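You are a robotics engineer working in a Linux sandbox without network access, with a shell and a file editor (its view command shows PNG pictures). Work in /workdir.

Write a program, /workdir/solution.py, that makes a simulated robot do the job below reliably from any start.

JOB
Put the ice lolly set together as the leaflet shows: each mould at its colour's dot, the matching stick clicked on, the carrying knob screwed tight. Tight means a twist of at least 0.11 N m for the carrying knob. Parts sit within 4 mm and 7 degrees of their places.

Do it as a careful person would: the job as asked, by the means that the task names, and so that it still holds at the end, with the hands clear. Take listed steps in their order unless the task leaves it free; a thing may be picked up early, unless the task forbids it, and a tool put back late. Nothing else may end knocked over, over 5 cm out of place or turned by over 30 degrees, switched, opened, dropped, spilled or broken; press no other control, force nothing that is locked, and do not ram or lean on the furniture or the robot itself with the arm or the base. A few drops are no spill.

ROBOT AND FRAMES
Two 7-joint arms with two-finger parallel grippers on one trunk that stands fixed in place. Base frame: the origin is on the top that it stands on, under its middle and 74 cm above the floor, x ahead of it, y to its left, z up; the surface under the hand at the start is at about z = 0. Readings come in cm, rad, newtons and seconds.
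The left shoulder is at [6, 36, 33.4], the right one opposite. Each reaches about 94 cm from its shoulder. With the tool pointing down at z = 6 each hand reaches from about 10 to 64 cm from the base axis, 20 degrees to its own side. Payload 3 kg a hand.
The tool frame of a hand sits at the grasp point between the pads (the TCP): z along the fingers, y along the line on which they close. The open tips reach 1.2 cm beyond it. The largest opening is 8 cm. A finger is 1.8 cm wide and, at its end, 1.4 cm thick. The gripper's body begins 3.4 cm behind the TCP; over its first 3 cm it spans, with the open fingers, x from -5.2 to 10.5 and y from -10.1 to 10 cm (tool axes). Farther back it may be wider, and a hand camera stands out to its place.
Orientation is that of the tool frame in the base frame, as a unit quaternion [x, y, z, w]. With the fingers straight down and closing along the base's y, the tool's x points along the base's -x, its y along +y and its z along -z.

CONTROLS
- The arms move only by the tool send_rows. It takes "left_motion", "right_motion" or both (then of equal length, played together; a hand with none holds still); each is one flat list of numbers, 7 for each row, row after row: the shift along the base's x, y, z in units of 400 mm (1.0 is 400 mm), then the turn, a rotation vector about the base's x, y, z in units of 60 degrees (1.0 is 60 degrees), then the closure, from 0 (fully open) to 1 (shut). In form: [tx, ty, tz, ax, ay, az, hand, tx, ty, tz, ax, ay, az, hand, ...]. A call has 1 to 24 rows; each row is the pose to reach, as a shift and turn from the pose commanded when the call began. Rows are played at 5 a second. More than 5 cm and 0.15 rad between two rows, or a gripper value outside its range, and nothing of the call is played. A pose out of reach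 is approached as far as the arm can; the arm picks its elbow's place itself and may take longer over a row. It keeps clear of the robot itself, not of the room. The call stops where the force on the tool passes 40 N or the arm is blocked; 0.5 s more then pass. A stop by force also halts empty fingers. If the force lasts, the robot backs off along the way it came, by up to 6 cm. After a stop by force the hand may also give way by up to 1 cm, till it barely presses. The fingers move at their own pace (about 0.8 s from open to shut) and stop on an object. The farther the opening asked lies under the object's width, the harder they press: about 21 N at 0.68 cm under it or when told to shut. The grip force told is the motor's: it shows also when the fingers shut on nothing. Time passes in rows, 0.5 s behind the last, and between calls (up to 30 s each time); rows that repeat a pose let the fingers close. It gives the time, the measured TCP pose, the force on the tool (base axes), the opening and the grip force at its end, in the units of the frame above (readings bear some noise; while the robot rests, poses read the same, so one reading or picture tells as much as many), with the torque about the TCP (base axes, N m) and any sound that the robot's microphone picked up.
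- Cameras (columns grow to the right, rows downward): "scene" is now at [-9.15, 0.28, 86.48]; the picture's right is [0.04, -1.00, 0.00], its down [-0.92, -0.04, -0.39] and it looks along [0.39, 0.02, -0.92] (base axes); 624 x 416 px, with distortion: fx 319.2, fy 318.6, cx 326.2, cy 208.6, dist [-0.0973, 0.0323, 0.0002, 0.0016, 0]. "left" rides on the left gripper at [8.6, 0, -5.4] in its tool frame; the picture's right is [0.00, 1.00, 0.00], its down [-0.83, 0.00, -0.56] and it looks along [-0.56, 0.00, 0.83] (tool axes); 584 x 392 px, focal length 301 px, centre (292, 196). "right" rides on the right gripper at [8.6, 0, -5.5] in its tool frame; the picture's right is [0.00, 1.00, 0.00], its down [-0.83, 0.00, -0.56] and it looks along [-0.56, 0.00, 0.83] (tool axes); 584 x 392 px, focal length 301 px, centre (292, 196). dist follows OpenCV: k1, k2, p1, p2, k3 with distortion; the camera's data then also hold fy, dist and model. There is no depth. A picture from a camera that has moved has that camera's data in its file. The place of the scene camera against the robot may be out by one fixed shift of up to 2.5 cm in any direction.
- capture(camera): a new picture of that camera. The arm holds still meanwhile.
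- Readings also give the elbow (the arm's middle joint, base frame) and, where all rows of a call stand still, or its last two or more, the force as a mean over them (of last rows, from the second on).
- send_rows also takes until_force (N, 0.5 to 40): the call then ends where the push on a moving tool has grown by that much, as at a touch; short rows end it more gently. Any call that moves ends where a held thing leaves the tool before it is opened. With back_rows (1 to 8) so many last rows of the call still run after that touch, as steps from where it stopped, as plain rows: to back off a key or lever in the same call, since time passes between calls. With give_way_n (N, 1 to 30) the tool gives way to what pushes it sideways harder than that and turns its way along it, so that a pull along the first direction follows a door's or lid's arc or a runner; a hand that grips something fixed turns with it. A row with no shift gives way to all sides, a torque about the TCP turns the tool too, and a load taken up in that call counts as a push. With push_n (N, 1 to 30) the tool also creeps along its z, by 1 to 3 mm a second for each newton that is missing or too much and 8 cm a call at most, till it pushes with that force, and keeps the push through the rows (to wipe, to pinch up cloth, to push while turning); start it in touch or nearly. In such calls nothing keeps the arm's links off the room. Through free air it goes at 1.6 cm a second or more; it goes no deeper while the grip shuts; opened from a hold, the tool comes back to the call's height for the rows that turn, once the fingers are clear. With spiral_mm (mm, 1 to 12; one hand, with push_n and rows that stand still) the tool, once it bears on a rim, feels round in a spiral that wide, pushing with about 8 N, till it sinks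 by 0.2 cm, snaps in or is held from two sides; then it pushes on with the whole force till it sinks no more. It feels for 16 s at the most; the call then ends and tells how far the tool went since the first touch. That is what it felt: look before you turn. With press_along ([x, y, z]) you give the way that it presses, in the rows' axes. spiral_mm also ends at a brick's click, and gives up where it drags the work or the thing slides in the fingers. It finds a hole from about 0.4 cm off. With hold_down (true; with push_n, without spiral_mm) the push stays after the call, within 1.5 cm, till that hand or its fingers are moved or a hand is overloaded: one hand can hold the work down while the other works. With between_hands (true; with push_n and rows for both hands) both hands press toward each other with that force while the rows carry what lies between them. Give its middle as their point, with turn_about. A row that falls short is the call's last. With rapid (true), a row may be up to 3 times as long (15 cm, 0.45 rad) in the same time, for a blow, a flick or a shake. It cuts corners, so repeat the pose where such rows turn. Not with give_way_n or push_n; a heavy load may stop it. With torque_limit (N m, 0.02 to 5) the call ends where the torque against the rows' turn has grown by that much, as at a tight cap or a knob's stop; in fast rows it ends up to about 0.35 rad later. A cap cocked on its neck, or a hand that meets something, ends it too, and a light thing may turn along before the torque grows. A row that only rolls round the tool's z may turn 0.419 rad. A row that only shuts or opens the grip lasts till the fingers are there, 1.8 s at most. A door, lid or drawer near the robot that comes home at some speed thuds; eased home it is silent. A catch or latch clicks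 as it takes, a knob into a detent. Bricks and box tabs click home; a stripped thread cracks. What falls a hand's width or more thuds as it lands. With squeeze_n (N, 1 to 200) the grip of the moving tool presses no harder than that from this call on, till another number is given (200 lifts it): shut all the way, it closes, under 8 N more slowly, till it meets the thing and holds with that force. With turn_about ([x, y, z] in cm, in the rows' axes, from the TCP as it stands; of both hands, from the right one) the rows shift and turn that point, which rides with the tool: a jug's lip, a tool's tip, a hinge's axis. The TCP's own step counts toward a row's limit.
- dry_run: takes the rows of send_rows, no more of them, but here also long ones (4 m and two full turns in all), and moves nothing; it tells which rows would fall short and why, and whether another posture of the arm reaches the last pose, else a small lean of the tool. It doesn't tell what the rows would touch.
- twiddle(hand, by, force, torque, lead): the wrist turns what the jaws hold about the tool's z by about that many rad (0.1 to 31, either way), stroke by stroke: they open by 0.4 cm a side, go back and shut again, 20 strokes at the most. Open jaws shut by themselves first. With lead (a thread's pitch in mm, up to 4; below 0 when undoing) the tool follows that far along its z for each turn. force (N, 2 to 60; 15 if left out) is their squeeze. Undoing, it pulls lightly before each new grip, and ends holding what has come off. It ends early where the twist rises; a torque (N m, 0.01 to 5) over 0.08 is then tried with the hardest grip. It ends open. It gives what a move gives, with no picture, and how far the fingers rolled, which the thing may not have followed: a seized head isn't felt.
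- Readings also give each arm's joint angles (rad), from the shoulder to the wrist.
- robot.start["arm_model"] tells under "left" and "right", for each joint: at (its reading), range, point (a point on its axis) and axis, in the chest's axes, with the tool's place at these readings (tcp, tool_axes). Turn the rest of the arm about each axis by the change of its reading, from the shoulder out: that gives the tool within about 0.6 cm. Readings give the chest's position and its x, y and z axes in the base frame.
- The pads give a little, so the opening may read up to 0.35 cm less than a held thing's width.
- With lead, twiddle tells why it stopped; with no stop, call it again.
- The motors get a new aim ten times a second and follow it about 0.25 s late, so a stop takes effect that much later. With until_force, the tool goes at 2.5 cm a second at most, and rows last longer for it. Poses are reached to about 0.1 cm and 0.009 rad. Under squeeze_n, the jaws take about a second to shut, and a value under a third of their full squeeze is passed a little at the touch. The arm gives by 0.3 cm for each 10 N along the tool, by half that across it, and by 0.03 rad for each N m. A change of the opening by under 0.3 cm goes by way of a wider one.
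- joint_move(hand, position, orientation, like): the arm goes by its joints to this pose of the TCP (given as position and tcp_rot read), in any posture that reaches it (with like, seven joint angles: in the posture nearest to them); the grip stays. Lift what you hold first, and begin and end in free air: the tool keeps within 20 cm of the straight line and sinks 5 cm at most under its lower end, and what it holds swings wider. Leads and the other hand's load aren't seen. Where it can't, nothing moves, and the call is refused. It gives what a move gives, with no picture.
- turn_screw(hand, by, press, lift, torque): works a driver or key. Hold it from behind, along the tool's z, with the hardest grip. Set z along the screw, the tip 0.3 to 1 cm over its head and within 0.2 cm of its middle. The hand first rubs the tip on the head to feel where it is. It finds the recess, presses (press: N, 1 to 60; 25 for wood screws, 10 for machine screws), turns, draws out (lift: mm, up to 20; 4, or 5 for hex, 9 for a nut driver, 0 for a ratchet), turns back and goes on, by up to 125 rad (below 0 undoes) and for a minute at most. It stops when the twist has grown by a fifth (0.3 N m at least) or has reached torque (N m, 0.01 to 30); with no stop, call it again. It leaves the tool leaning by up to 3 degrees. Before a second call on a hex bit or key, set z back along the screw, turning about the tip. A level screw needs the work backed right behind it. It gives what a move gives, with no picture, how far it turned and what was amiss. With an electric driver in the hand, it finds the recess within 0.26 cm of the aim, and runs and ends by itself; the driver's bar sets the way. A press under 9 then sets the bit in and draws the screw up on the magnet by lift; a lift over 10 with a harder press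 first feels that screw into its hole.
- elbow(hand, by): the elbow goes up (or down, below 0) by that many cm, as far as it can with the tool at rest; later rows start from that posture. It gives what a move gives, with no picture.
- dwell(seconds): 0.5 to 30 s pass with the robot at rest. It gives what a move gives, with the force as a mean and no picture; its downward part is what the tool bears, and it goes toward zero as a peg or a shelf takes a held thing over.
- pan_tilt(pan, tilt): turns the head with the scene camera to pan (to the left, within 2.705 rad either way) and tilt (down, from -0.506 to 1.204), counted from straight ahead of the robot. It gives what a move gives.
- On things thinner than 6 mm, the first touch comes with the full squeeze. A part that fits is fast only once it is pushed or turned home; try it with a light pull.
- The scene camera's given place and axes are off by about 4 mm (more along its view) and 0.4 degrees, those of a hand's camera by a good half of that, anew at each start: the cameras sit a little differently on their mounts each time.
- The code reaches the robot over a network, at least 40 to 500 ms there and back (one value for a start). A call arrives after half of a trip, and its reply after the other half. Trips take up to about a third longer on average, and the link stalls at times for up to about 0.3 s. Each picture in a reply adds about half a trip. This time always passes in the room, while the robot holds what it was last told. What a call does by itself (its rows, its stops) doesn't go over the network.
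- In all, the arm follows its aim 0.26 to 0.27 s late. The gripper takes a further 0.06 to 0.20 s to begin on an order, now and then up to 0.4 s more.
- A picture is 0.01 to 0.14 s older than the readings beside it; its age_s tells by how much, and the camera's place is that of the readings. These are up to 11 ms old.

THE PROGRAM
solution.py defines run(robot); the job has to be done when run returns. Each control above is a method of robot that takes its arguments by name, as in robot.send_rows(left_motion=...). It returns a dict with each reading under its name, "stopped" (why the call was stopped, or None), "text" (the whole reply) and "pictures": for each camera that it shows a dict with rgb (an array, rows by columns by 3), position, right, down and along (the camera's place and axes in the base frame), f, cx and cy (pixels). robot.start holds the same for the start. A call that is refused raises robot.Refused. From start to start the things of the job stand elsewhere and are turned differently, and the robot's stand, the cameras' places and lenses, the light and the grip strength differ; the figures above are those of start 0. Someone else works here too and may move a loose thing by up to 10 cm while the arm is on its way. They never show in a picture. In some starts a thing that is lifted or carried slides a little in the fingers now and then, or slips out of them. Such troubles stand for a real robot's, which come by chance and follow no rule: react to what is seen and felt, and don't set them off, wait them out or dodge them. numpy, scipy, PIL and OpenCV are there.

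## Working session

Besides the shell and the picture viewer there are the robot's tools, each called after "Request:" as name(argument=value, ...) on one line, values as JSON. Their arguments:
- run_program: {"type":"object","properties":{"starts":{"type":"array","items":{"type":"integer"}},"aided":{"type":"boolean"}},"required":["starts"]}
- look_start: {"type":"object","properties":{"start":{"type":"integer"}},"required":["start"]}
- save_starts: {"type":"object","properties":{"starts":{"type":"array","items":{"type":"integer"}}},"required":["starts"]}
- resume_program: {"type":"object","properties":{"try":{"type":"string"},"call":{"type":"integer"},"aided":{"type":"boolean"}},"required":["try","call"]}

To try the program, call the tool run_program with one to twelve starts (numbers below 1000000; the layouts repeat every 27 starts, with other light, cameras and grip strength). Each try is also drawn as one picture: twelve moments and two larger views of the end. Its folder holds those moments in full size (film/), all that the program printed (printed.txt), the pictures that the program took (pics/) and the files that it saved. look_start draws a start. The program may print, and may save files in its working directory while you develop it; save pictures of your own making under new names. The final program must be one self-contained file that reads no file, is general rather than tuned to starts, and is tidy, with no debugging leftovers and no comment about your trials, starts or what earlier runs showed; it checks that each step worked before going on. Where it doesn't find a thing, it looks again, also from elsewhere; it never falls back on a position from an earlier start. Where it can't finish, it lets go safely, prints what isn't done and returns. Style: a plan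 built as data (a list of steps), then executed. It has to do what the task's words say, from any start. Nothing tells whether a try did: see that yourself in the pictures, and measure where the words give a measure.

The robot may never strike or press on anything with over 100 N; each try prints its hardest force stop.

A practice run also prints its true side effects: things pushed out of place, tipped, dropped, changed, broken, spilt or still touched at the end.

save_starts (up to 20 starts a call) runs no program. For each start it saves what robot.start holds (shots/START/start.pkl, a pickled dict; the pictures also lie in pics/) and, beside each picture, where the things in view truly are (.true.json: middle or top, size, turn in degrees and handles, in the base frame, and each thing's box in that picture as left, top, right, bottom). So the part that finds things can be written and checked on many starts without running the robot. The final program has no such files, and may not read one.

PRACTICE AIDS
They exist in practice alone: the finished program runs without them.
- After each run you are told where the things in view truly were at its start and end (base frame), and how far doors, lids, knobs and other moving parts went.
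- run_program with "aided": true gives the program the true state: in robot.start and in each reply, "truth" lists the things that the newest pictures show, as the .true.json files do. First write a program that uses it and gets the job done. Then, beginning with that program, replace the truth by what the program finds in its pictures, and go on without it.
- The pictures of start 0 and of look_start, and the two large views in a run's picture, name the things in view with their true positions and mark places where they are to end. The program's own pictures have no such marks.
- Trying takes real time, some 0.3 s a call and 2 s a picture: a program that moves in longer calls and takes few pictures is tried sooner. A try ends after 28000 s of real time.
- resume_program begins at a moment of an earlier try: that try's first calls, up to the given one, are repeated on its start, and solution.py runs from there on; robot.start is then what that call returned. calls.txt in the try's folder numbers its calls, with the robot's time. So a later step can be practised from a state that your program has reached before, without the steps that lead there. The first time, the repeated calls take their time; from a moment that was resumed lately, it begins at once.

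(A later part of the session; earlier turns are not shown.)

```bash
cd /workdir && ls -la . src tools && wc -l src/*
```

```text
.:
total 160
drwxr-xr-x  9 agent agent  4096 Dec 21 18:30 .
drwxr-xr-x 22 root  root   4096 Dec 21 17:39 ..
-rw-r--r--  1 agent agent   370 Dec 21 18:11 build.py
-rw-r--r--  1 agent agent 55094 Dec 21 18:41 core.py
drwxr-xr-x  2 agent agent  4096 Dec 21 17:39 pics
-rwxr-xr-x  1 agent agent   130 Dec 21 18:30 py
drwxr-xr-x 21 agent agent  4096 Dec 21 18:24 runs
drwxr-xr-x 29 agent agent  4096 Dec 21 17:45 shots
-rw-r--r--  1 agent agent 55094 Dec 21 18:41 solution.py
drwxr-xr-x  2 agent agent  4096 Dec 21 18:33 src
drwxr-xr-x  3 agent agent  4096 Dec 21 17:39 start0
drwxr-xr-x  2 agent agent  4096 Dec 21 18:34 tools
drwxr-xr-x  2 agent agent  4096 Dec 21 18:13 view

src:
total 80
drwxr-xr-x 2 agent agent  4096 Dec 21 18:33 .
drwxr-xr-x 9 agent agent  4096 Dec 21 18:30 ..
-rw-r--r-- 1 agent agent   305 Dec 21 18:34 00_head.py
-rw-r--r-- 1 agent agent  6296 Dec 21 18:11 10_geometry.py
-rw-r--r-- 1 agent agent  7003 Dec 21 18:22 20_arm.py
-rw-r--r-- 1 agent agent  5029 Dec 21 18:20 30_space.py
-rw-r--r-- 1 agent agent  4396 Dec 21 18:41 40_things.py
-rw-r--r-- 1 agent agent 11622 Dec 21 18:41 45_vision.py
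-rw-r--r-- 1 agent agent 13688 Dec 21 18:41 50_finding.py
-rw-r--r-- 1 agent agent  6741 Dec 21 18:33 60_robot.py

tools:
total 56
drwxr-xr-x 2 agent agent 4096 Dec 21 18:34 .
drwxr-xr-x 9 agent agent 4096 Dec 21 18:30 ..
-rw-r--r-- 1 agent agent 3122 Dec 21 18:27 colstat.py
-rw-r--r-- 1 agent agent 1766 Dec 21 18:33 dev.py
-rw-r--r-- 1 agent agent 7198 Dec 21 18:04 exlib.py
-rw-r--r-- 1 agent agent  853 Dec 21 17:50 kin0.py
-rw-r--r-- 1 agent agent  726 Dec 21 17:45 montage.py
-rw-r--r-- 1 agent agent 1480 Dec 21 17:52 ortho.py
-rw-r--r-- 1 agent agent 1461 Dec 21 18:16 overlay2.py
-rw-r--r-- 1 agent agent  517 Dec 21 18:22 overlay3.py
-rw-r--r-- 1 agent agent 1697 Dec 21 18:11 overlay_arm.py
-rw-r--r-- 1 agent agent  533 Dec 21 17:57 showlog.py
-rw-r--r-- 1 agent agent 2671 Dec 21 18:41 testfind.py
   11 src/00_head.py
  170 src/10_geometry.py
  136 src/20_arm.py
   99 src/30_space.py
   87 src/40_things.py
  237 src/45_vision.py
  263 src/50_finding.py
  154 src/60_robot.py
 1157 total
```

```bash
cd /workdir && cat src/00_head.py src/10_geometry.py src/20_arm.py src/30_space.py
```

```text
"""Puts the ice lolly set together: six moulds, six sticks and the carrying knob."""

import functools
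import itertools

import cv2
import numpy as np
from scipy import ndimage
from scipy.optimize import least_squares
from scipy.sparse.csgraph import dijkstra
from scipy.spatial.transform import Rotation
# ----------------------------------------------------------------------------
# Poses and solids.  Lengths are in cm; a pose is a 4 x 4 matrix, and most
# functions take whole stacks of them.
# ----------------------------------------------------------------------------

EX, EY, EZ = np.eye(3)


def unit(v):
    v = np.asarray(v, float)
    return v / np.maximum(np.linalg.norm(v, axis=-1, keepdims=True), 1e-9)


def length(v):
    return np.linalg.norm(v, axis=-1)


def pose(rotation=np.eye(3), position=(0, 0, 0)):
    shape = np.broadcast_shapes(np.shape(rotation)[:-2], np.shape(position)[:-1])
    T = np.zeros(shape + (4, 4))
    T[..., :3, :3], T[..., :3, 3], T[..., 3, 3] = rotation, position, 1
    return T


def shift(*position):
    return pose(position=position if len(position) == 3 else position[0])


def turn(axis, angle):
    """The turn about coordinate axis 0, 1 or 2."""
    i, j = (axis + 1) % 3, (axis + 2) % 3
    T = np.zeros(np.shape(angle) + (4, 4))
    T[..., axis, axis] = T[..., 3, 3] = 1
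    T[..., i, i] = T[..., j, j] = np.cos(angle)
    T[..., j, i] = np.sin(angle)
    T[..., i, j] = -T[..., j, i]
    return T


def flat_pose(x, y, yaw, z=0.0):
    return shift(np.stack(np.broadcast_arrays(x, y, z), -1)) @ turn(2, yaw)


def inverse(T):
    back = np.swapaxes(T[..., :3, :3], -1, -2)
    return pose(back, -(back @ T[..., :3, 3:])[..., 0])


def apply(T, points):
    """Points (n, 3) moved by poses (..., 4, 4) give (..., n, 3)."""
    return np.asarray(points, float) @ np.swapaxes(T[..., :3, :3], -1, -2) + T[..., None, :3, 3]


def rotation_of(vector):
    vector = np.asarray(vector, float)
    return Rotation.from_rotvec(vector.reshape(-1, 3)).as_matrix().reshape(vector.shape + (3,))


def difference(A, B):
    """Shift and rotation vector, in the outer frame, that lead from A to B."""
    R = B[..., :3, :3] @ np.swapaxes(A[..., :3, :3], -1, -2)
    spin = Rotation.from_matrix(R.reshape(-1, 3, 3)).as_rotvec().reshape(R.shape[:-1])
    return np.concatenate([B[..., :3, 3] - A[..., :3, 3], spin], -1)


def nudged(T, step):
    """The opposite of difference: T shifted and turned about its own origin."""
    step = np.asarray(step, float)
    return pose(rotation_of(step[..., 3:]) @ T[..., :3, :3], T[..., :3, 3] + step[..., :3])


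def apart(A, B):
    """Distance and angle between two poses."""
    step = difference(A, B)
    return length(step[..., :3]), length(step[..., 3:])


def frame_along(z, x_hint):
    z = unit(z)
    y = unit(np.cross(z, np.asarray(x_hint) + [1e-4, 2e-4, 3e-4]))
    return pose(np.stack([np.cross(y, z), y, z], -1))


def sphere_points(count):
    k = np.arange(count) + 0.5
    z, angle = 1 - 2 * k / count, k * np.pi * (3 - 5 ** 0.5)
    return np.stack([np.sqrt(1 - z * z) * np.cos(angle), np.sqrt(1 - z * z) * np.sin(angle), z], -1)


CORNERS = np.array(list(itertools.product((-1, 1), repeat=3)), float)


class Boxes:
    """A set of boxes: poses (..., n, 4, 4) and half sizes (n, 3)."""

    def __init__(self, T=np.zeros((0, 4, 4)), half=np.zeros((0, 3))):
        self.T, self.half = T, half

    @staticmethod
    def spanning(*spans):
        """From (x0, x1, y0, y1, z0, z1) for each box."""
        spans = np.array(spans, float).reshape(-1, 3, 2)
        return Boxes(shift(spans.mean(-1)), np.abs(spans[..., 1] - spans[..., 0]) / 2)

    def __len__(self):
        return len(self.half)

    def __add__(self, other):
        return Boxes(np.concatenate([self.T, other.T]), np.concatenate([self.half, other.half]))

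    def __getitem__(self, which):
        return Boxes(self.T[which], self.half[which])

    def at(self, T):
        return Boxes(T[..., None, :, :] @ self.T, self.half)

    def grown(self, by):
        return Boxes(self.T, self.half + by)

    def corners(self):
        return apply(self.T, CORNERS * self.half[:, None])

    def local(self, points):
        """Points (..., 3) in the frame of every box: (..., n, 3)."""
        back = inverse(self.T)
        flat = points.reshape(-1, 3) @ back[:, :3, :3].reshape(-1, 3).T + back[:, :3, 3].ravel()
        return flat.reshape(points.shape[:-1] + (len(self), 3))

    def distances(self, points):
        """Signed distance of points (..., 3) to every box: (..., n)."""
        d = np.abs(self.local(points)) - self.half
        deepest = np.maximum(np.maximum(d[..., 0], d[..., 1]), d[..., 2])
        np.maximum(d, 0, out=d)
        return np.sqrt(np.einsum("...i,...i", d, d)) + np.minimum(deepest, 0)

    def near(self, point, reach):
        return self[self.distances(np.asarray(point, float)) < reach]

    def hides(self, eye, points):
        """Whether a box lies on the line of sight to each point."""
        start = self.local(eye)
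        ray = self.local(points) - start + 1e-9
        a, b = (-self.half - start) / ray, (self.half - start) / ray
        enter, leave = np.minimum(a, b).max(-1), np.maximum(a, b).min(-1)
        return ((enter < leave) & (enter < 1) & (leave > 0)).any(-1)

    def gap(self, moving, enough=3.0):
        """Lower bound of the distance to each of a stack of box sets; below 0 they overlap."""
        if not len(self) or not len(moving):
            return np.full(moving.T.shape[:-3], 99.0)
        gaps = self.distances(moving.T[..., :3, 3]) - length(moving.half)[:, None]
        close = np.nonzero(gaps < enough)
        M = inverse(self.T)[close[-1]] @ moving.T[close[:-1]]
        a, b = self.half[close[-1]], moving.half[close[-2]]
        R, t = M[:, :3, :3], M[:, :3, 3]
        size = np.abs(R)
        best = np.maximum(np.abs(t) - a - np.einsum("nij,nj->ni", size, b),
                          np.abs(np.einsum("nij,ni->nj", R, t)) - b - np.einsum("nij,ni->nj", size, a))
        one, two = [1, 2, 0], [2, 0, 1]
        across = (np.abs(t[:, two, None] * R[:, one] - t[:, one, None] * R[:, two])
                  - a[:, one, None] * size[:, two] - a[:, two, None] * size[:, one]
                  - b[:, None, one] * size[:, :, two] - b[:, None, two] * size[:, :, one])
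        sine = np.sqrt(np.maximum(1 - R * R, 1e-9))
        across = np.where(sine > 0.05, across / sine, -99)
        gaps[close] = np.maximum(np.maximum(best.max(-1), across.max((-1, -2))), gaps[close])
        return gaps.min((-1, -2))


def joined(sets):
    return sum(sets, Boxes())
# ----------------------------------------------------------------------------
# The arms: kinematics and shape.
# ----------------------------------------------------------------------------

HANDS = ("left", "right")
OTHER = {"left": "right", "right": "left"}
WIDEST = 8.0
FINGER_TIP = 1.2

# From each joint to the next, with the arm stretched upward; the last ends at the TCP.
LINKS = np.array([[0, 0, 0], [0, 0, 0], [0, 0, 0], [8.25, 0, 31.6], [-8.25, 0, 38.4],
                  [0, 0, 0], [-8.8, 0, 20.7]])

# Balls that fill the right arm (link, x, y, z, radius); the left is its mirror image.
ARM_BALLS = np.array([
    [0, 0, 0, -29, 6.8], [0, 0, 0, -23, 6.4], [0, 0, 0, -17, 6.0], [0, 0, -1.5, -11, 6.0],
    [0, 0, -5, -5.5, 5.8], [0, 0, -7.3, 0, 5.9], [0, 0, 0, 0, 6.0], [0, 0, 7.3, 0, 5.9],
    [1, 0, 5, 5.5, 5.8], [1, 0, 1.5, 11, 6.0], [1, 0, 0, 17, 6.0],
    [2, 0, 0, 22, 5.9], [2, 3, -2.5, 26.5, 5.7],
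    [3, 0, -5.8, 0, 5.6], [3, 0, 0, 0, 5.6], [3, 0, 5.8, 0, 5.6], [3, -5, 2.5, 5, 5.6],
    [3, -8.25, 0, 10, 5.8], [4, 0, 0, -23, 5.6],
    [4, 0, 4.5, -18.5, 4.6], [4, 0, 7.5, -14, 3.8], [4, 0, 8.5, -10, 3.9], [4, 0, 8.8, -5.5, 4.2],
    [4, 0, 8.2, 0, 5.1], [4, 0, 3, 0, 5.0], [5, 0, 0, 0, 4.8], [5, -4.5, 0, 0, 4.7],
    [5, -8.8, 0, -5, 4.5], [5, -8.8, 0, 0, 4.6], [5, -8.8, 0, 4, 4.6]])
BALL_LINK = ARM_BALLS[:, 0].astype(int)
BALL_RADIUS = ARM_BALLS[:, 4]
ROOT_BALLS, INNER_BALLS = slice(0, 10), slice(0, 23)
MOVING_BALLS, FAR_BALLS = slice(4, None), slice(22, None)

GRIPPER_BODY = Boxes.spanning(
    (-2.05, 2.05, -10.2, 10.2, -11.6, -3.4), (-5.2, -2, -1.6, 1.6, -7.9, -4.1),
    (7.4, 11.2, -1.4, 1.4, -8.2, -4.5), (2, 8, -0.7, 0.7, -9.9, -6.8),
    (-3.2, 3.2, -2.6, 2.6, -11, -9.2), (-4.4, 4.4, -2.4, 2.4, -16, -10.8),
    (-3.5, 3.5, -3.8, 3.8, -16, -10.8), (-2.2, 2.2, -9.2, 9.2, -15, -11.2))


def fingers(opening):
    spans = []
    for side in (-1, 1):
        at = side * opening / 2
        spans += [(-0.9, 0.9, at, at + side * 1.45, -0.9, FINGER_TIP),
                  (-1.0, 1.0, at + side * 0.8, at + side * 2.1, -2.0, -0.9),
                  (-1.05, 1.05, at + side * 0.8, at + side * 2.7, -3.4, -2.0)]
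    return Boxes.spanning(*spans)


def gripper(opening):
    return GRIPPER_BODY + fingers(opening)


class Arm:
    """Geometry of one arm.  Joint values are as the robot reads them."""

    def __init__(self, model, chest):
        self.shoulder = np.array(model["point"][0]) + chest
        self.mirror = np.sign(model["axis"][0][2])
        self.signs = np.where(np.arange(7) % 2, 1, self.mirror)
        self.low, self.high = np.array(model["range"]).T
        self.ball_places = ARM_BALLS[:, 1:4] * [1, self.mirror, 1]
        self.foot = Boxes.spanning((-15.5, 3, -9.8, 9.8, 0, 2), (-15.5, 0, -7.5, 7.5, 0, 12),
                                   (0, 7.3, -5.5, 5.5, 0, 3)).at(shift(self.shoulder * [1, 1, 0]))

    def frames(self, q):
        angles = np.asarray(q) * self.signs
        T, frames = shift(self.shoulder), []
        for i in range(7):
            step = turn(1 if i % 2 else 2, angles[..., i])
            step[..., :3, 3] = LINKS[i]
            T = T @ step
            frames.append(T)
        return np.stack(frames, -3)

    def tool(self, q):
        return self.frames(q)[..., 6, :, :]

    def balls(self, frames):
        F = frames[..., BALL_LINK, :3, :]
        return np.einsum("...ij,...j->...i", F[..., :3], self.ball_places) + F[..., 3]

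    def slack(self, q):
        """How far the joints are from their ends, and the elbow from folding or stretching."""
        ends = np.minimum(q - self.low, self.high - q).min(-1)
        folded = self.high[3] - q[..., 3] - 0.1 * np.sin(q[..., 4]) ** 2
        return np.minimum(ends, np.minimum(folded, q[..., 3] - 0.62))

    def postures(self, tools, margin=0.1):
        """Joint values that reach each pose, one for every few degrees of the last joint.

        Returns the postures and the number of the pose that each belongs to.
        """
        rolls = np.arange(self.low[6] + margin, self.high[6] - margin, 0.11) * self.mirror
        index, q7 = (a.ravel() for a in np.meshgrid(np.arange(len(tools)), rolls, indexing="ij"))
        R6 = tools[index, :3, :3] @ turn(2, -q7)[:, :3, :3]
        wrist = tools[index, :3, 3] - R6 @ LINKS[6] - self.shoulder
        upper, fore = length(LINKS[3]), length(LINKS[4])
        cosine = (length(wrist) ** 2 - upper ** 2 - fore ** 2) / (2 * upper * fore)
        q4 = np.arccos(np.clip(cosine, -1, 1)) + np.arccos(LINKS[3] @ LINKS[4] / (upper * fore))
        in_forearm = turn(1, -q4)[:, :3, :3] @ LINKS[3] + LINKS[4]
        in_hand = np.einsum("nji,nj->ni", R6, wrist)
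        ratio = in_forearm[:, 2] / np.hypot(in_hand[:, 0], in_hand[:, 2])
        keep = (cosine < 1) & (q4 < self.high[3]) & (np.abs(ratio) < 1)
        index, q7, q4, R6, in_forearm, in_hand, ratio = (
            a[keep] for a in (index, q7, q4, R6, in_forearm, in_hand, ratio))
        found = []
        for bend in (1, -1):
            q6 = bend * np.arccos(ratio) - np.arctan2(in_hand[:, 0], in_hand[:, 2])
            ahead = np.cos(q6) * in_hand[:, 0] + np.sin(q6) * in_hand[:, 2]
            q5 = np.arctan2(0, in_forearm[:, 0]) - np.arctan2(in_hand[:, 1], ahead)
            R3 = R6 @ (turn(1, -q6) @ turn(2, -q5) @ turn(1, -q4))[:, :3, :3]
            for s in (1, -1):
                found.append(np.stack([np.arctan2(s * R3[:, 1, 2], s * R3[:, 0, 2]),
                                       s * np.arccos(np.clip(R3[:, 2, 2], -1, 1)),
                                       np.arctan2(s * R3[:, 2, 1], -s * R3[:, 2, 0]),
                                       q4, q5, q6, q7], -1))
        q = (np.concatenate(found) * self.signs - self.low) % (2 * np.pi) + self.low
        keep = (self.slack(q) > margin) & (np.abs(q[:, [0, 2]]).max(-1) < 2.2)
        return q[keep], np.tile(index, 4)[keep]

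    def follow(self, q, goal, rounds=5):
        """The postures nearest to q that reach the goals, and whether they do."""
        q = np.array(q, float)
        weight = np.array([1, 1, 1, 30, 30, 30.0])
        for _ in range(rounds):
            F = self.frames(q)
            axes = np.where((np.arange(7) % 2)[:, None], F[..., :3, 1], F[..., :3, 2]) * self.signs[:, None]
            J = np.concatenate([np.cross(axes, F[..., 6:, :3, 3] - F[..., :3, 3]), axes], -1) * weight
            error = difference(F[..., 6, :, :], goal) * weight
            step = (J @ np.linalg.solve(np.swapaxes(J, -1, -2) @ J + 0.5 * np.eye(6), error[..., None]))[..., 0]
            q += step * np.minimum(1, 0.5 / (np.abs(step).max(-1, keepdims=True) + 1e-9))
        distance, angle = apart(self.tool(q), goal)
        return q, (distance < 0.1) & (angle < 0.01)

    def awkwardness(self, q):
        """Low for an upright elbow, a plain wrist and joints far from their ends."""
        return (0.25 * q[..., 2] ** 2 + 0.06 * q[..., 4] ** 2
                + 6 * np.maximum(0.25 - self.slack(q), 0) + 0.5 * np.maximum(0.2 - np.abs(q[..., 5]), 0))
# ----------------------------------------------------------------------------
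# Finding a way.
# ----------------------------------------------------------------------------

TRAVEL_MARGIN = 2.0
ELBOW_PLAY = 1.0


class Space:
    """What one arm, with the boxes that its tool carries, has to keep clear of."""

    def __init__(self, arm, carried, solids, balls=np.zeros((0, 3))):
        self.arm, self.carried, self.solids, self.balls = arm, carried, solids, balls

    def clearance(self, q):
        """The least distance for each posture; distances to the arm itself count double."""
        frames = self.arm.frames(q)
        tool, balls = frames[:, 6], self.arm.balls(frames)
        moving, radius = balls[:, MOVING_BALLS], BALL_RADIUS[MOVING_BALLS, None]
        own = [self.arm.foot.gap(self.carried.at(tool)),
               length(balls[:, FAR_BALLS, None] - balls[:, None, ROOT_BALLS])
               - BALL_RADIUS[FAR_BALLS, None] - BALL_RADIUS[ROOT_BALLS],
               self.carried.distances(apply(inverse(tool), balls[:, INNER_BALLS]))
               - BALL_RADIUS[INNER_BALLS, None]]
        gaps = [self.solids.distances(moving) - radius - ELBOW_PLAY,
                self.solids.gap(self.carried.at(tool))] + [2 * gap for gap in own]
        if len(self.balls):
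            others = BALL_RADIUS[:len(self.balls)]
            gaps += [length(moving[:, :, None] - self.balls) - radius - others - ELBOW_PLAY,
                     self.carried.distances(apply(inverse(tool), self.balls)) - others[:, None]]
        return np.min([gap.reshape(len(q), -1).min(1) for gap in gaps], 0)

    def between(self, a, b):
        """Postures on the straight way from a to b, about 2 cm apart."""
        tools = self.arm.frames(np.linspace(a, b, 5))
        distance, angle = apart(tools[:-1], tools[1:])
        return np.linspace(a, b, 3 + int((distance + 11 * angle).sum(0).max() / 2))

    def raised(self, q):
        """Postures like q with the tool lifted or drawn back."""
        tool = self.arm.tool(q)
        goals = [shift(0, 0, up) @ tool @ shift(0, 0, -back)
                 for up, back in ((0, 5), (6, 0), (0, 12), (14, 0), (26, 0))]
        return self.arm.follow(np.tile(q, (len(goals), 1)), np.array(goals), rounds=4)[0]

    def route(self, start, goal, dice, barred=()):
        """Postures to go through, each on a straight way from the one before, or None."""
        ends = np.array([start, goal])
        at_ends, end_tools = self.clearance(ends), self.arm.tool(ends)

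        def free(q, growth):
            distance, angle = apart(self.arm.tool(q)[:, None], end_tools)
            needed = (at_ends - 0.15 + growth * (distance + 5 * angle)).min(1)
            near_barred = [np.abs(q - other).max(1) < 0.12 for other in barred]
            return ((self.clearance(q) > np.minimum(needed, TRAVEL_MARGIN))
                    & (self.arm.slack(q) > min(0.05, self.arm.slack(ends).min() - 0.02))
                    & ~np.any(near_barred, 0))

        if free(self.between(start, goal), 0.2).all():
            return [goal]
        ups = np.concatenate([self.raised(start), self.raised(goal), self.raised(ends.mean(0))])
        for count, spread, growth in ((0, 0, 0.2), (60, 0.3, 0.1), (200, 0.6, 0.05), (300, 1.0, 0.0)):
            a, b = (ups[dice.integers(len(ups), size=count)] for _ in range(2))
            nodes = np.concatenate([ups, a + (b - a) * dice.random((count, 1))
                                    + spread * dice.normal(size=(count, 7))])
            nodes = np.concatenate([ends, nodes[free(nodes, growth)][:90]])
            way = self.shortest(nodes, lambda q: free(q, growth).all())
            if way is not None:
                return way
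        return None

    def shortest(self, nodes, passes, tries=150):
        """The shortest way from the first node to the second; only promising legs are tested."""
        cost = np.abs(nodes[:, None] - nodes).max(-1) + 0.3 * length(nodes[:, None] - nodes) + 0.7
        passed = set()
        for _ in range(tries):
            before = dijkstra(cost, indices=0, return_predecessors=True)[1]
            if before[1] < 0:
                return None
            way = [1]
            while way[0]:
                way.insert(0, before[way[0]])
            for i, j in zip(way, way[1:]):
                if (i, j) not in passed and not passes(self.between(nodes[i], nodes[j])):
                    cost[i, j] = cost[j, i] = np.inf
                    break
                passed.add((i, j))
            else:
                return list(nodes[way[1:]])
        return None

    def legs(self, a, b):
        """The straight way from a to b, cut into legs on which the tool strays little."""
        path = self.arm.tool(np.linspace(a, b, 15))[:, :3, 3]
        stray = length(path - np.linspace(path[0], path[-1], 15)).max()
        sink = min(path[0, 2], path[-1, 2]) - path[:, 2].min()
        if stray < 15 and sink < 3:
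            return [b]
        return self.legs(a, (a + b) / 2) + self.legs((a + b) / 2, b)
```

```bash
cd /workdir && cat src/40_things.py src/45_vision.py
```

```text
# ----------------------------------------------------------------------------
# The things of the job.  Each has its z along its upright axis and its x along
# its longer side.
# ----------------------------------------------------------------------------

def rounded(width, depth, radius, z):
    """The outline of a rectangle with round corners."""
    angle = np.pi / 2 * (np.arange(4)[:, None] + np.linspace(0, 1, 4))
    corner = np.array([[1, 1], [-1, 1], [-1, -1], [1, -1]]) * [width / 2 - radius, depth / 2 - radius]
    xy = corner[:, None] + radius * np.stack([np.cos(angle), np.sin(angle)], -1)
    return np.column_stack([xy.reshape(-1, 2), np.full(16, z)])


def slab(width, depth, radius, low, high):
    return np.concatenate([rounded(width, depth, radius, z) for z in (low, high)])


def ring(radius, z, count=12):
    angle = 2 * np.pi * np.arange(count) / count
    return np.column_stack([radius * np.cos(angle), radius * np.sin(angle), np.full(count, z)])


def rod(radius, low, high):
    return np.concatenate([ring(radius, low), ring(radius, high)])


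def tongue(width, thickness, root, tip):
    """A flat bar along z with a round end."""
    angle, out = np.linspace(0, np.pi, 7), np.sign(tip - root) * width / 2
    side = [(width / 2 * np.cos(a), tip - out + out * np.sin(a)) for a in angle]
    side += [(-width / 2, root), (width / 2, root)]
    return np.array([(x, y, z) for x, z in side for y in (-thickness / 2, thickness / 2)])


class Shape:
    """Convex pieces, each given by its corners, and boxes that enclose them.

    The heights are those of its middle where it stands upright: on the table or in a holder.
    Under open_below the shape has no outline.
    """

    def __init__(self, *pieces, boxes=None, heights=(), is_round=False, open_below=-99):
        self.pieces, self.heights, self.is_round, self.open_below = pieces, heights, is_round, open_below
        self.points = np.concatenate(pieces)
        self.boxes = boxes or Boxes.spanning(*[np.stack([p.min(0), p.max(0)], -1) for p in pieces])


COLOURS = ("red", "orange", "yellow", "green", "blue", "purple")

MOULD = Shape(np.concatenate([rounded(3.95, 1.95, 0.3, -4.0), rounded(4.6, 2.6, 0.5, 4.0)]),
              boxes=Boxes.spanning((-2.3, 2.3, -1.3, 1.3, 0, 4), (-2.12, 2.12, -1.12, 1.12, -4, 0)),
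              heights=(4.0, 4.5, 6.2))
MOULD_MOUTH = Shape(np.concatenate([rounded(4.28, 2.28, 0.4, 0.0), rounded(4.6, 2.6, 0.5, 4.0)]), open_below=0.5)
STICK = Shape(tongue(1.2, 0.3, 0.3, -4.7), slab(3.8, 1.8, 0.3, 0.3, 0.9),
              slab(5.4, 3.2, 0.6, 0.9, 1.3), tongue(2.2, 1.2, 1.3, 4.7), heights=(4.7, 5.9, 7.6))
KNOB = Shape(rod(0.75, -5.15, -3.55), rod(0.6, -3.55, 3.45), rod(1.6, 3.45, 5.15),
             heights=(5.15, 5.65, 7.35), is_round=True)

RACK_TOP, STUD_TOP, STAND_TOP, BLOCK_TOP = 5.14, 6.3, 6.8, 2.2
RACK = Shape(slab(22.6, 13.6, 0, 0, RACK_TOP), slab(0.7, 0.7, 0, RACK_TOP, STUD_TOP))
RACK_SLOTS = {colour: np.array([7.2 * (k % 3 - 1), 3.4 if k < 3 else -3.4, 0]) for k, colour in enumerate(COLOURS)}
RACK_DOTS = {colour: np.array([x, np.sign(y) * 5.75, RACK_TOP]) for colour, (x, y, _) in RACK_SLOTS.items()}
DOTS = {colour: Shape(ring(0.755, 0, 24) + dot) for colour, dot in RACK_DOTS.items()}

# The drying stand is a bridge: a plate on two walls.
STAND = Shape(slab(25, 17, 0, 0, STAND_TOP),
              boxes=Boxes.spanning((-12.5, 12.5, -8.5, 8.5, 6.1, STAND_TOP),
                                   (-12.5, -11.8, -8.5, 8.5, 0, 6.1), (11.8, 12.5, -8.5, 8.5, 0, 6.1)))
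STAND_SLOTS = np.array([(x, y, 5.9) for x in (-7.8, 0, 7.8) for y in (-4, 4)])

# The leaflet stands like a tent; its printed side faces its -y.
LEAFLET_FOOT, LEAFLET_TOP = np.array([0, -9.65, 0]), np.array([0, 3.75, 26.5])
LEAFLET = Shape(
    np.array([edge + [x, 0, 0] for edge in (LEAFLET_FOOT, LEAFLET_TOP) for x in (-21, 21)]),
    boxes=(Boxes.spanning((-21, 21, 0, 0.6, 0, 29.7)).at(shift(LEAFLET_FOOT) @ turn(0, -0.468))
           + Boxes.spanning((-21, 21, -4, 9.65, 0, 9), (-21, 21, 0, 8, 9, 19), (-21, 21, 3, 6, 19, 26.5))))


class Thing:
    """Something on the table, or in a hand; its pose is None while it is not known."""

    def __init__(self, name, shape, colour):
        self.name, self.shape, self.colour = name, shape, colour
        self.pose = None

    def solids(self):
        return Boxes() if self.pose is None else self.shape.boxes.at(self.pose)
# ----------------------------------------------------------------------------
# Pictures, and fitting shapes to them.
# ----------------------------------------------------------------------------

# Hue, its tolerance (degrees) and the saturation from which a colour counts.
HUES = {"red": (0, 11, 0.36), "orange": (24, 11, 0.57), "yellow": (50, 13, 0.55),
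        "green": (128, 28, 0.26), "blue": (220, 18, 0.37), "purple": (266, 24, 0.22)}
WOOD_TINT = np.array([1.11, 1.0, 0.80])

PICTURE_DOWN = np.array([-0.8264, 0, -0.5631])
CAMERA_MOUNT = pose(np.stack([EY, PICTURE_DOWN, np.cross(EY, PICTURE_DOWN)], -1), (8.56, 0, -5.47))
MOUNT_SPREAD = np.array([0.13, 0.13, 0.27, 0.003, 0.003, 0.003])


def ramp(value, zero, one):
    return np.clip((value - zero) / (one - zero), 0, 1)


class Lens:
    """What has been learnt about one camera: how it sits on its mount, and its colour cast."""

    def __init__(self):
        self.offset = np.eye(4)
        self.gains = np.ones(3, np.float32)

    def balance(self, views):
        wood = np.concatenate([view.rgb[view.map("wood") > 0.5][::20] for view in views])
        if len(wood) > 100:
            self.gains = np.clip(WOOD_TINT / np.median((wood + 1) / (wood[:, 1:2] + 1), 0), 0.85, 1.15).astype(np.float32)
        for view in views:
            view.maps.clear()


class View:
    """A picture, with the parts of the robot that may be in it.

    The picture's own data and the tool's reading both tell where the camera is; they are averaged.
    """

    def __init__(self, picture, tool, lens, robot):
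        self.rgb = np.asarray(picture["rgb"], np.float32)
        self.given = pose(np.array([picture[k] for k in ("right", "down", "along")]).T, picture["position"])
        gap = difference(self.given, tool @ CAMERA_MOUNT)
        if length(gap[:3]) < 0.3:
            self.given = nudged(self.given, gap / 2)
        self.focus, self.centre = picture["f"], np.array([picture["cx"], picture["cy"]]) - 0.5
        self.lens, self.robot = lens, robot[robot.distances(self.given[:3, 3]) > 1.0]
        self.maps = {}

    def pose(self):
        return self.given @ self.lens.offset

    def eye(self):
        return self.pose()[:3, 3]

    def project(self, points):
        """Pixel of each point, and its depth."""
        camera = self.pose()
        local = (points - camera[:3, 3]) @ camera[:3, :3]
        return self.centre + self.focus * local[..., :2] / np.maximum(local[..., 2:], 0.1), local[..., 2]

    def on_plane(self, pixels, z):
        camera = self.pose()
        rays = np.column_stack([(pixels - self.centre) / self.focus, np.ones(len(pixels))]) @ camera[:3, :3].T
        return camera[:3, 3] + rays * ((z - camera[2, 3]) / np.minimum(rays[:, 2], -1e-3))[:, None]

    def frames(self, pixels, border=3):
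        return ((pixels > border) & (pixels < np.array(self.rgb.shape[1::-1]) - 1 - border)).all(-1)

    def shows(self, points, solids=Boxes()):
        pixels, depth = self.project(points)
        shown = self.frames(pixels) & (depth > 1)
        shown[shown] = ~(self.robot + solids).hides(self.eye(), points[shown])
        return shown

    def unmasked(self):
        """1 where the robot is not in the picture."""
        if "unmasked" not in self.maps:
            mask = np.ones(self.rgb.shape[:2], np.float32)
            for pixels, depth in zip(*self.project(self.robot.corners())):
                if (depth > 1.5).sum() > 3:
                    cv2.fillConvexPoly(mask, cv2.convexHull(pixels[depth > 1.5].astype(np.int32)), 0)
            self.maps["unmasked"] = mask
        return self.maps["unmasked"]

    def specks(self, colour):
        """Like map, without the patches that are too large for a part."""
        if (colour, "specks") not in self.maps:
            sure = self.map(colour)
            size = int(6.5 * self.focus / max(self.eye()[2] - 9, 12) / 4) | 1
            large = cv2.morphologyEx(cv2.resize(sure, None, fx=0.25, fy=0.25, interpolation=cv2.INTER_AREA),
                                     cv2.MORPH_OPEN, cv2.getStructuringElement(cv2.MORPH_ELLIPSE, (size, size)))
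            large = cv2.resize(cv2.dilate(large, np.ones((3, 3))), sure.shape[::-1])
            self.maps[colour, "specks"] = sure * ramp(large, 0.6, 0.2)
        return self.maps[colour, "specks"]

    def map(self, colour):
        """From 0 to 1 for each pixel: how surely it has that colour ("any" is any of the six)."""
        if "hsv" not in self.maps:
            self.maps["hsv"] = cv2.cvtColor(cv2.GaussianBlur(self.rgb, (0, 0), 0.5) * self.lens.gains,
                                            cv2.COLOR_RGB2HSV)
        if colour not in self.maps:
            hue, saturation, value = cv2.split(self.maps["hsv"])
            saturation = saturation * value / (value + 3)
            warmth = saturation * np.cos(np.radians(hue - 38))
            if colour in HUES:
                middle, tolerance, least = HUES[colour]
                off = np.abs((hue - middle + 180) % 360 - 180)
                sure = ramp(off, tolerance + 4, tolerance - 3) * ramp(saturation, least - 0.08, least + 0.08)
            elif colour == "wood":
                sure = ramp(warmth, 0.13, 0.22) * ramp(saturation, 0.6, 0.5) * ramp(np.abs(hue - 39), 22, 15)
            elif colour == "paper":
                sure = ramp(saturation, 0.23, 0.13) * ramp(value, 40, 60)
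            elif colour == "white":
                sure = ramp(warmth, 0.14, 0.04) * ramp(saturation, 0.36, 0.28) * ramp(value, 45, 70)
            else:
                sure = np.max([self.map(other) for other in COLOURS], 0)
            self.maps[colour] = sure.astype(np.float32)
        return self.maps[colour]


def sample(image, pixels):
    flat = np.float32(pixels).reshape(-1, 2)
    padded = np.resize(flat, (len(flat) // 512 + 1, 512, 2))
    values = cv2.remap(image, padded, None, cv2.INTER_LINEAR, borderMode=cv2.BORDER_REPLICATE)
    return values.reshape((-1,) + image.shape[2:])[:len(flat)].reshape(pixels.shape[:-1] + image.shape[2:])


def silhouette(view, shape, T):
    """Points of a shape that lie on its outline in a picture, with the outward direction there."""
    hulls = []
    for piece in shape.pieces:
        pixels, depth = view.project(apply(T, piece))
        if depth.min() > 1:
            order = cv2.convexHull(np.float32(pixels), returnPoints=False).ravel()
            edge = pixels[np.roll(order, -1)] - pixels[order]
            hulls.append((piece[order], pixels[order], unit(edge[:, ::-1] * [1, -1]), length(edge)))
    spacing = max(2.0, sum(hull[3].sum() for hull in hulls) / 150)
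    points, normals = [np.zeros((0, 3))], [np.zeros((0, 2))]
    for corners, pixels, outward, sides in hulls:
        ends = np.cumsum(sides)
        along = np.arange(spacing / 2, ends[-1], spacing)
        side = np.searchsorted(ends, along)
        share = (1 - (ends[side] - along) / sides[side])[:, None]
        at = corners[side] * (1 - share) + np.roll(corners, -1, 0)[side] * share
        beside = view.project(apply(T, at))[0] + 1.5 * outward[side]
        free = at[:, 2] > shape.open_below
        for _, others, their_outward, _ in hulls:
            if others is not pixels:
                free &= (beside @ their_outward.T - (others * their_outward).sum(1)).max(1) > 0.5
        points.append(at[free])
        normals.append(outward[side][free])
    return np.concatenate(points), np.concatenate(normals)


class Edges:
    """Where the outline of a shape really runs in one picture, looked for near where it should."""

    def __init__(self, view, shape, colour, T, solids, reach):
        points, normals = silhouette(view, shape, T)
        places = apply(T, points)
        pixels, depth = view.project(places)
        across = (normals @ view.pose()[:3, :2].T) * depth[:, None] / view.focus
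        lifted = places + 0.3 * unit(view.eye() - places)
        shown = view.shows(lifted + 2 * across, solids) & view.shows(lifted - across, solids)
        self.view, self.points, self.normals = view, points[shown], normals[shown]
        self.pixels, self.weights, self.contrast = pixels[shown], np.zeros(0), np.zeros(0)
        if shown.any():
            self.trace(colour, int(np.clip(reach * view.focus / np.median(depth), 2, 25) * 2))

    def trace(self, colour, half):
        steps = np.arange(-half - 6, half + 7) / 2
        lines = self.pixels[:, None] + steps[:, None] * self.normals[:, None]
        sure, rgb = sample(self.view.map(colour), lines), np.sqrt(sample(self.view.rgb, lines) + 8)

        def moved(values, by):
            return values[:, 6 + by:values.shape[1] - 6 + by]

        inside = np.max([moved(sure, -2), moved(sure, -4), 0.8 * moved(sure, -6)], 0)
        step = np.maximum(inside - (moved(sure, 4) + moved(sure, 6)) / 2, 0)
        change = moved(rgb, 1) - moved(rgb, -1)
        slope = length(change - 0.6 * change.mean(-1, keepdims=True))
        fit = np.sqrt(step) * slope * np.exp(-0.5 * (steps[6:-6] / (0.45 * half)) ** 2)
        rows, best = np.arange(len(fit)), fit.argmax(1)
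        window = np.clip(best[:, None] + np.arange(-3, 4), 0, 2 * half)
        peak = slope[rows[:, None], window]
        peak = np.maximum(peak - 0.5 * peak.max(1, keepdims=True), 0) + 1e-9
        offset = (peak * steps[6:-6][window]).sum(1) / peak.sum(1)
        self.pixels = self.pixels + offset[:, None] * self.normals
        self.weights, self.contrast = step[rows, best], step[:, half]

    def misses(self, T):
        """By how many pixels the outline misses each edge."""
        return ((self.view.project(apply(T, self.points))[0] - self.pixels) * self.normals).sum(-1)


def settle(misses, weights, spread, prior, softness):
    """One robust step for parameters that are zero now; prior is where they are expected."""
    steps = np.vstack([np.zeros(len(spread)), 1e-4 * np.eye(len(spread))])
    values = misses(steps)
    now, slopes = values[0], (values[1:] - values[0]).T / 1e-4
    step = np.zeros(len(spread))
    for _ in range(3):
        trust = 0.5 * weights / (1 + ((now + slopes @ step) / softness) ** 2) / softness ** 2
        information = slopes.T @ (trust[:, None] * slopes) + np.diag(spread ** -2.0)
        step = np.linalg.solve(information, prior / spread ** 2 - slopes.T @ (trust * now))
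    return step


ANY_POSE = np.array([3, 3, 3, 0.6, 0.6, 0.6])
UPRIGHT = np.array([3, 3, 1, 0.004, 0.004, 0.6])
ON_TABLE = np.array([3, 3, 1e-3, 1e-4, 1e-4, 0.3])


def fit(views, outlines, T, solids, spread=ANY_POSE, reaches=(1.0, 0.7, 0.5, 0.3, 0.2, 0.15), frame=np.eye(4)):
    """The pose near T at which coloured outlines match the pictures best, and those edges.

    The pose may vary by about spread, in shifts and turns along the axes of frame.
    """
    expected, axes = T, np.kron(np.eye(2), frame[:3, :3])
    edges = []
    for reach in reaches:
        edges = [Edges(view, shape, colour, T, solids, reach) for view in views for shape, colour in outlines]
        edges = [found for found in edges if len(found.points)]
        if not edges:
            break
        step = settle(lambda steps: np.hstack([found.misses(nudged(T, steps @ axes.T)) for found in edges]),
                      np.concatenate([found.weights for found in edges]), spread,
                      difference(T, expected) @ axes, max(0.6, 4 * reach))
        T = nudged(T, axes @ step)
    return T, edges


def match(edges):
    """From 0 to 1: how much of an outline is really there.  A few points alone count for little."""
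    contrast = np.concatenate([np.zeros(0)] + [found.contrast for found in edges])
    return contrast.sum() / (len(contrast) + 25)
```

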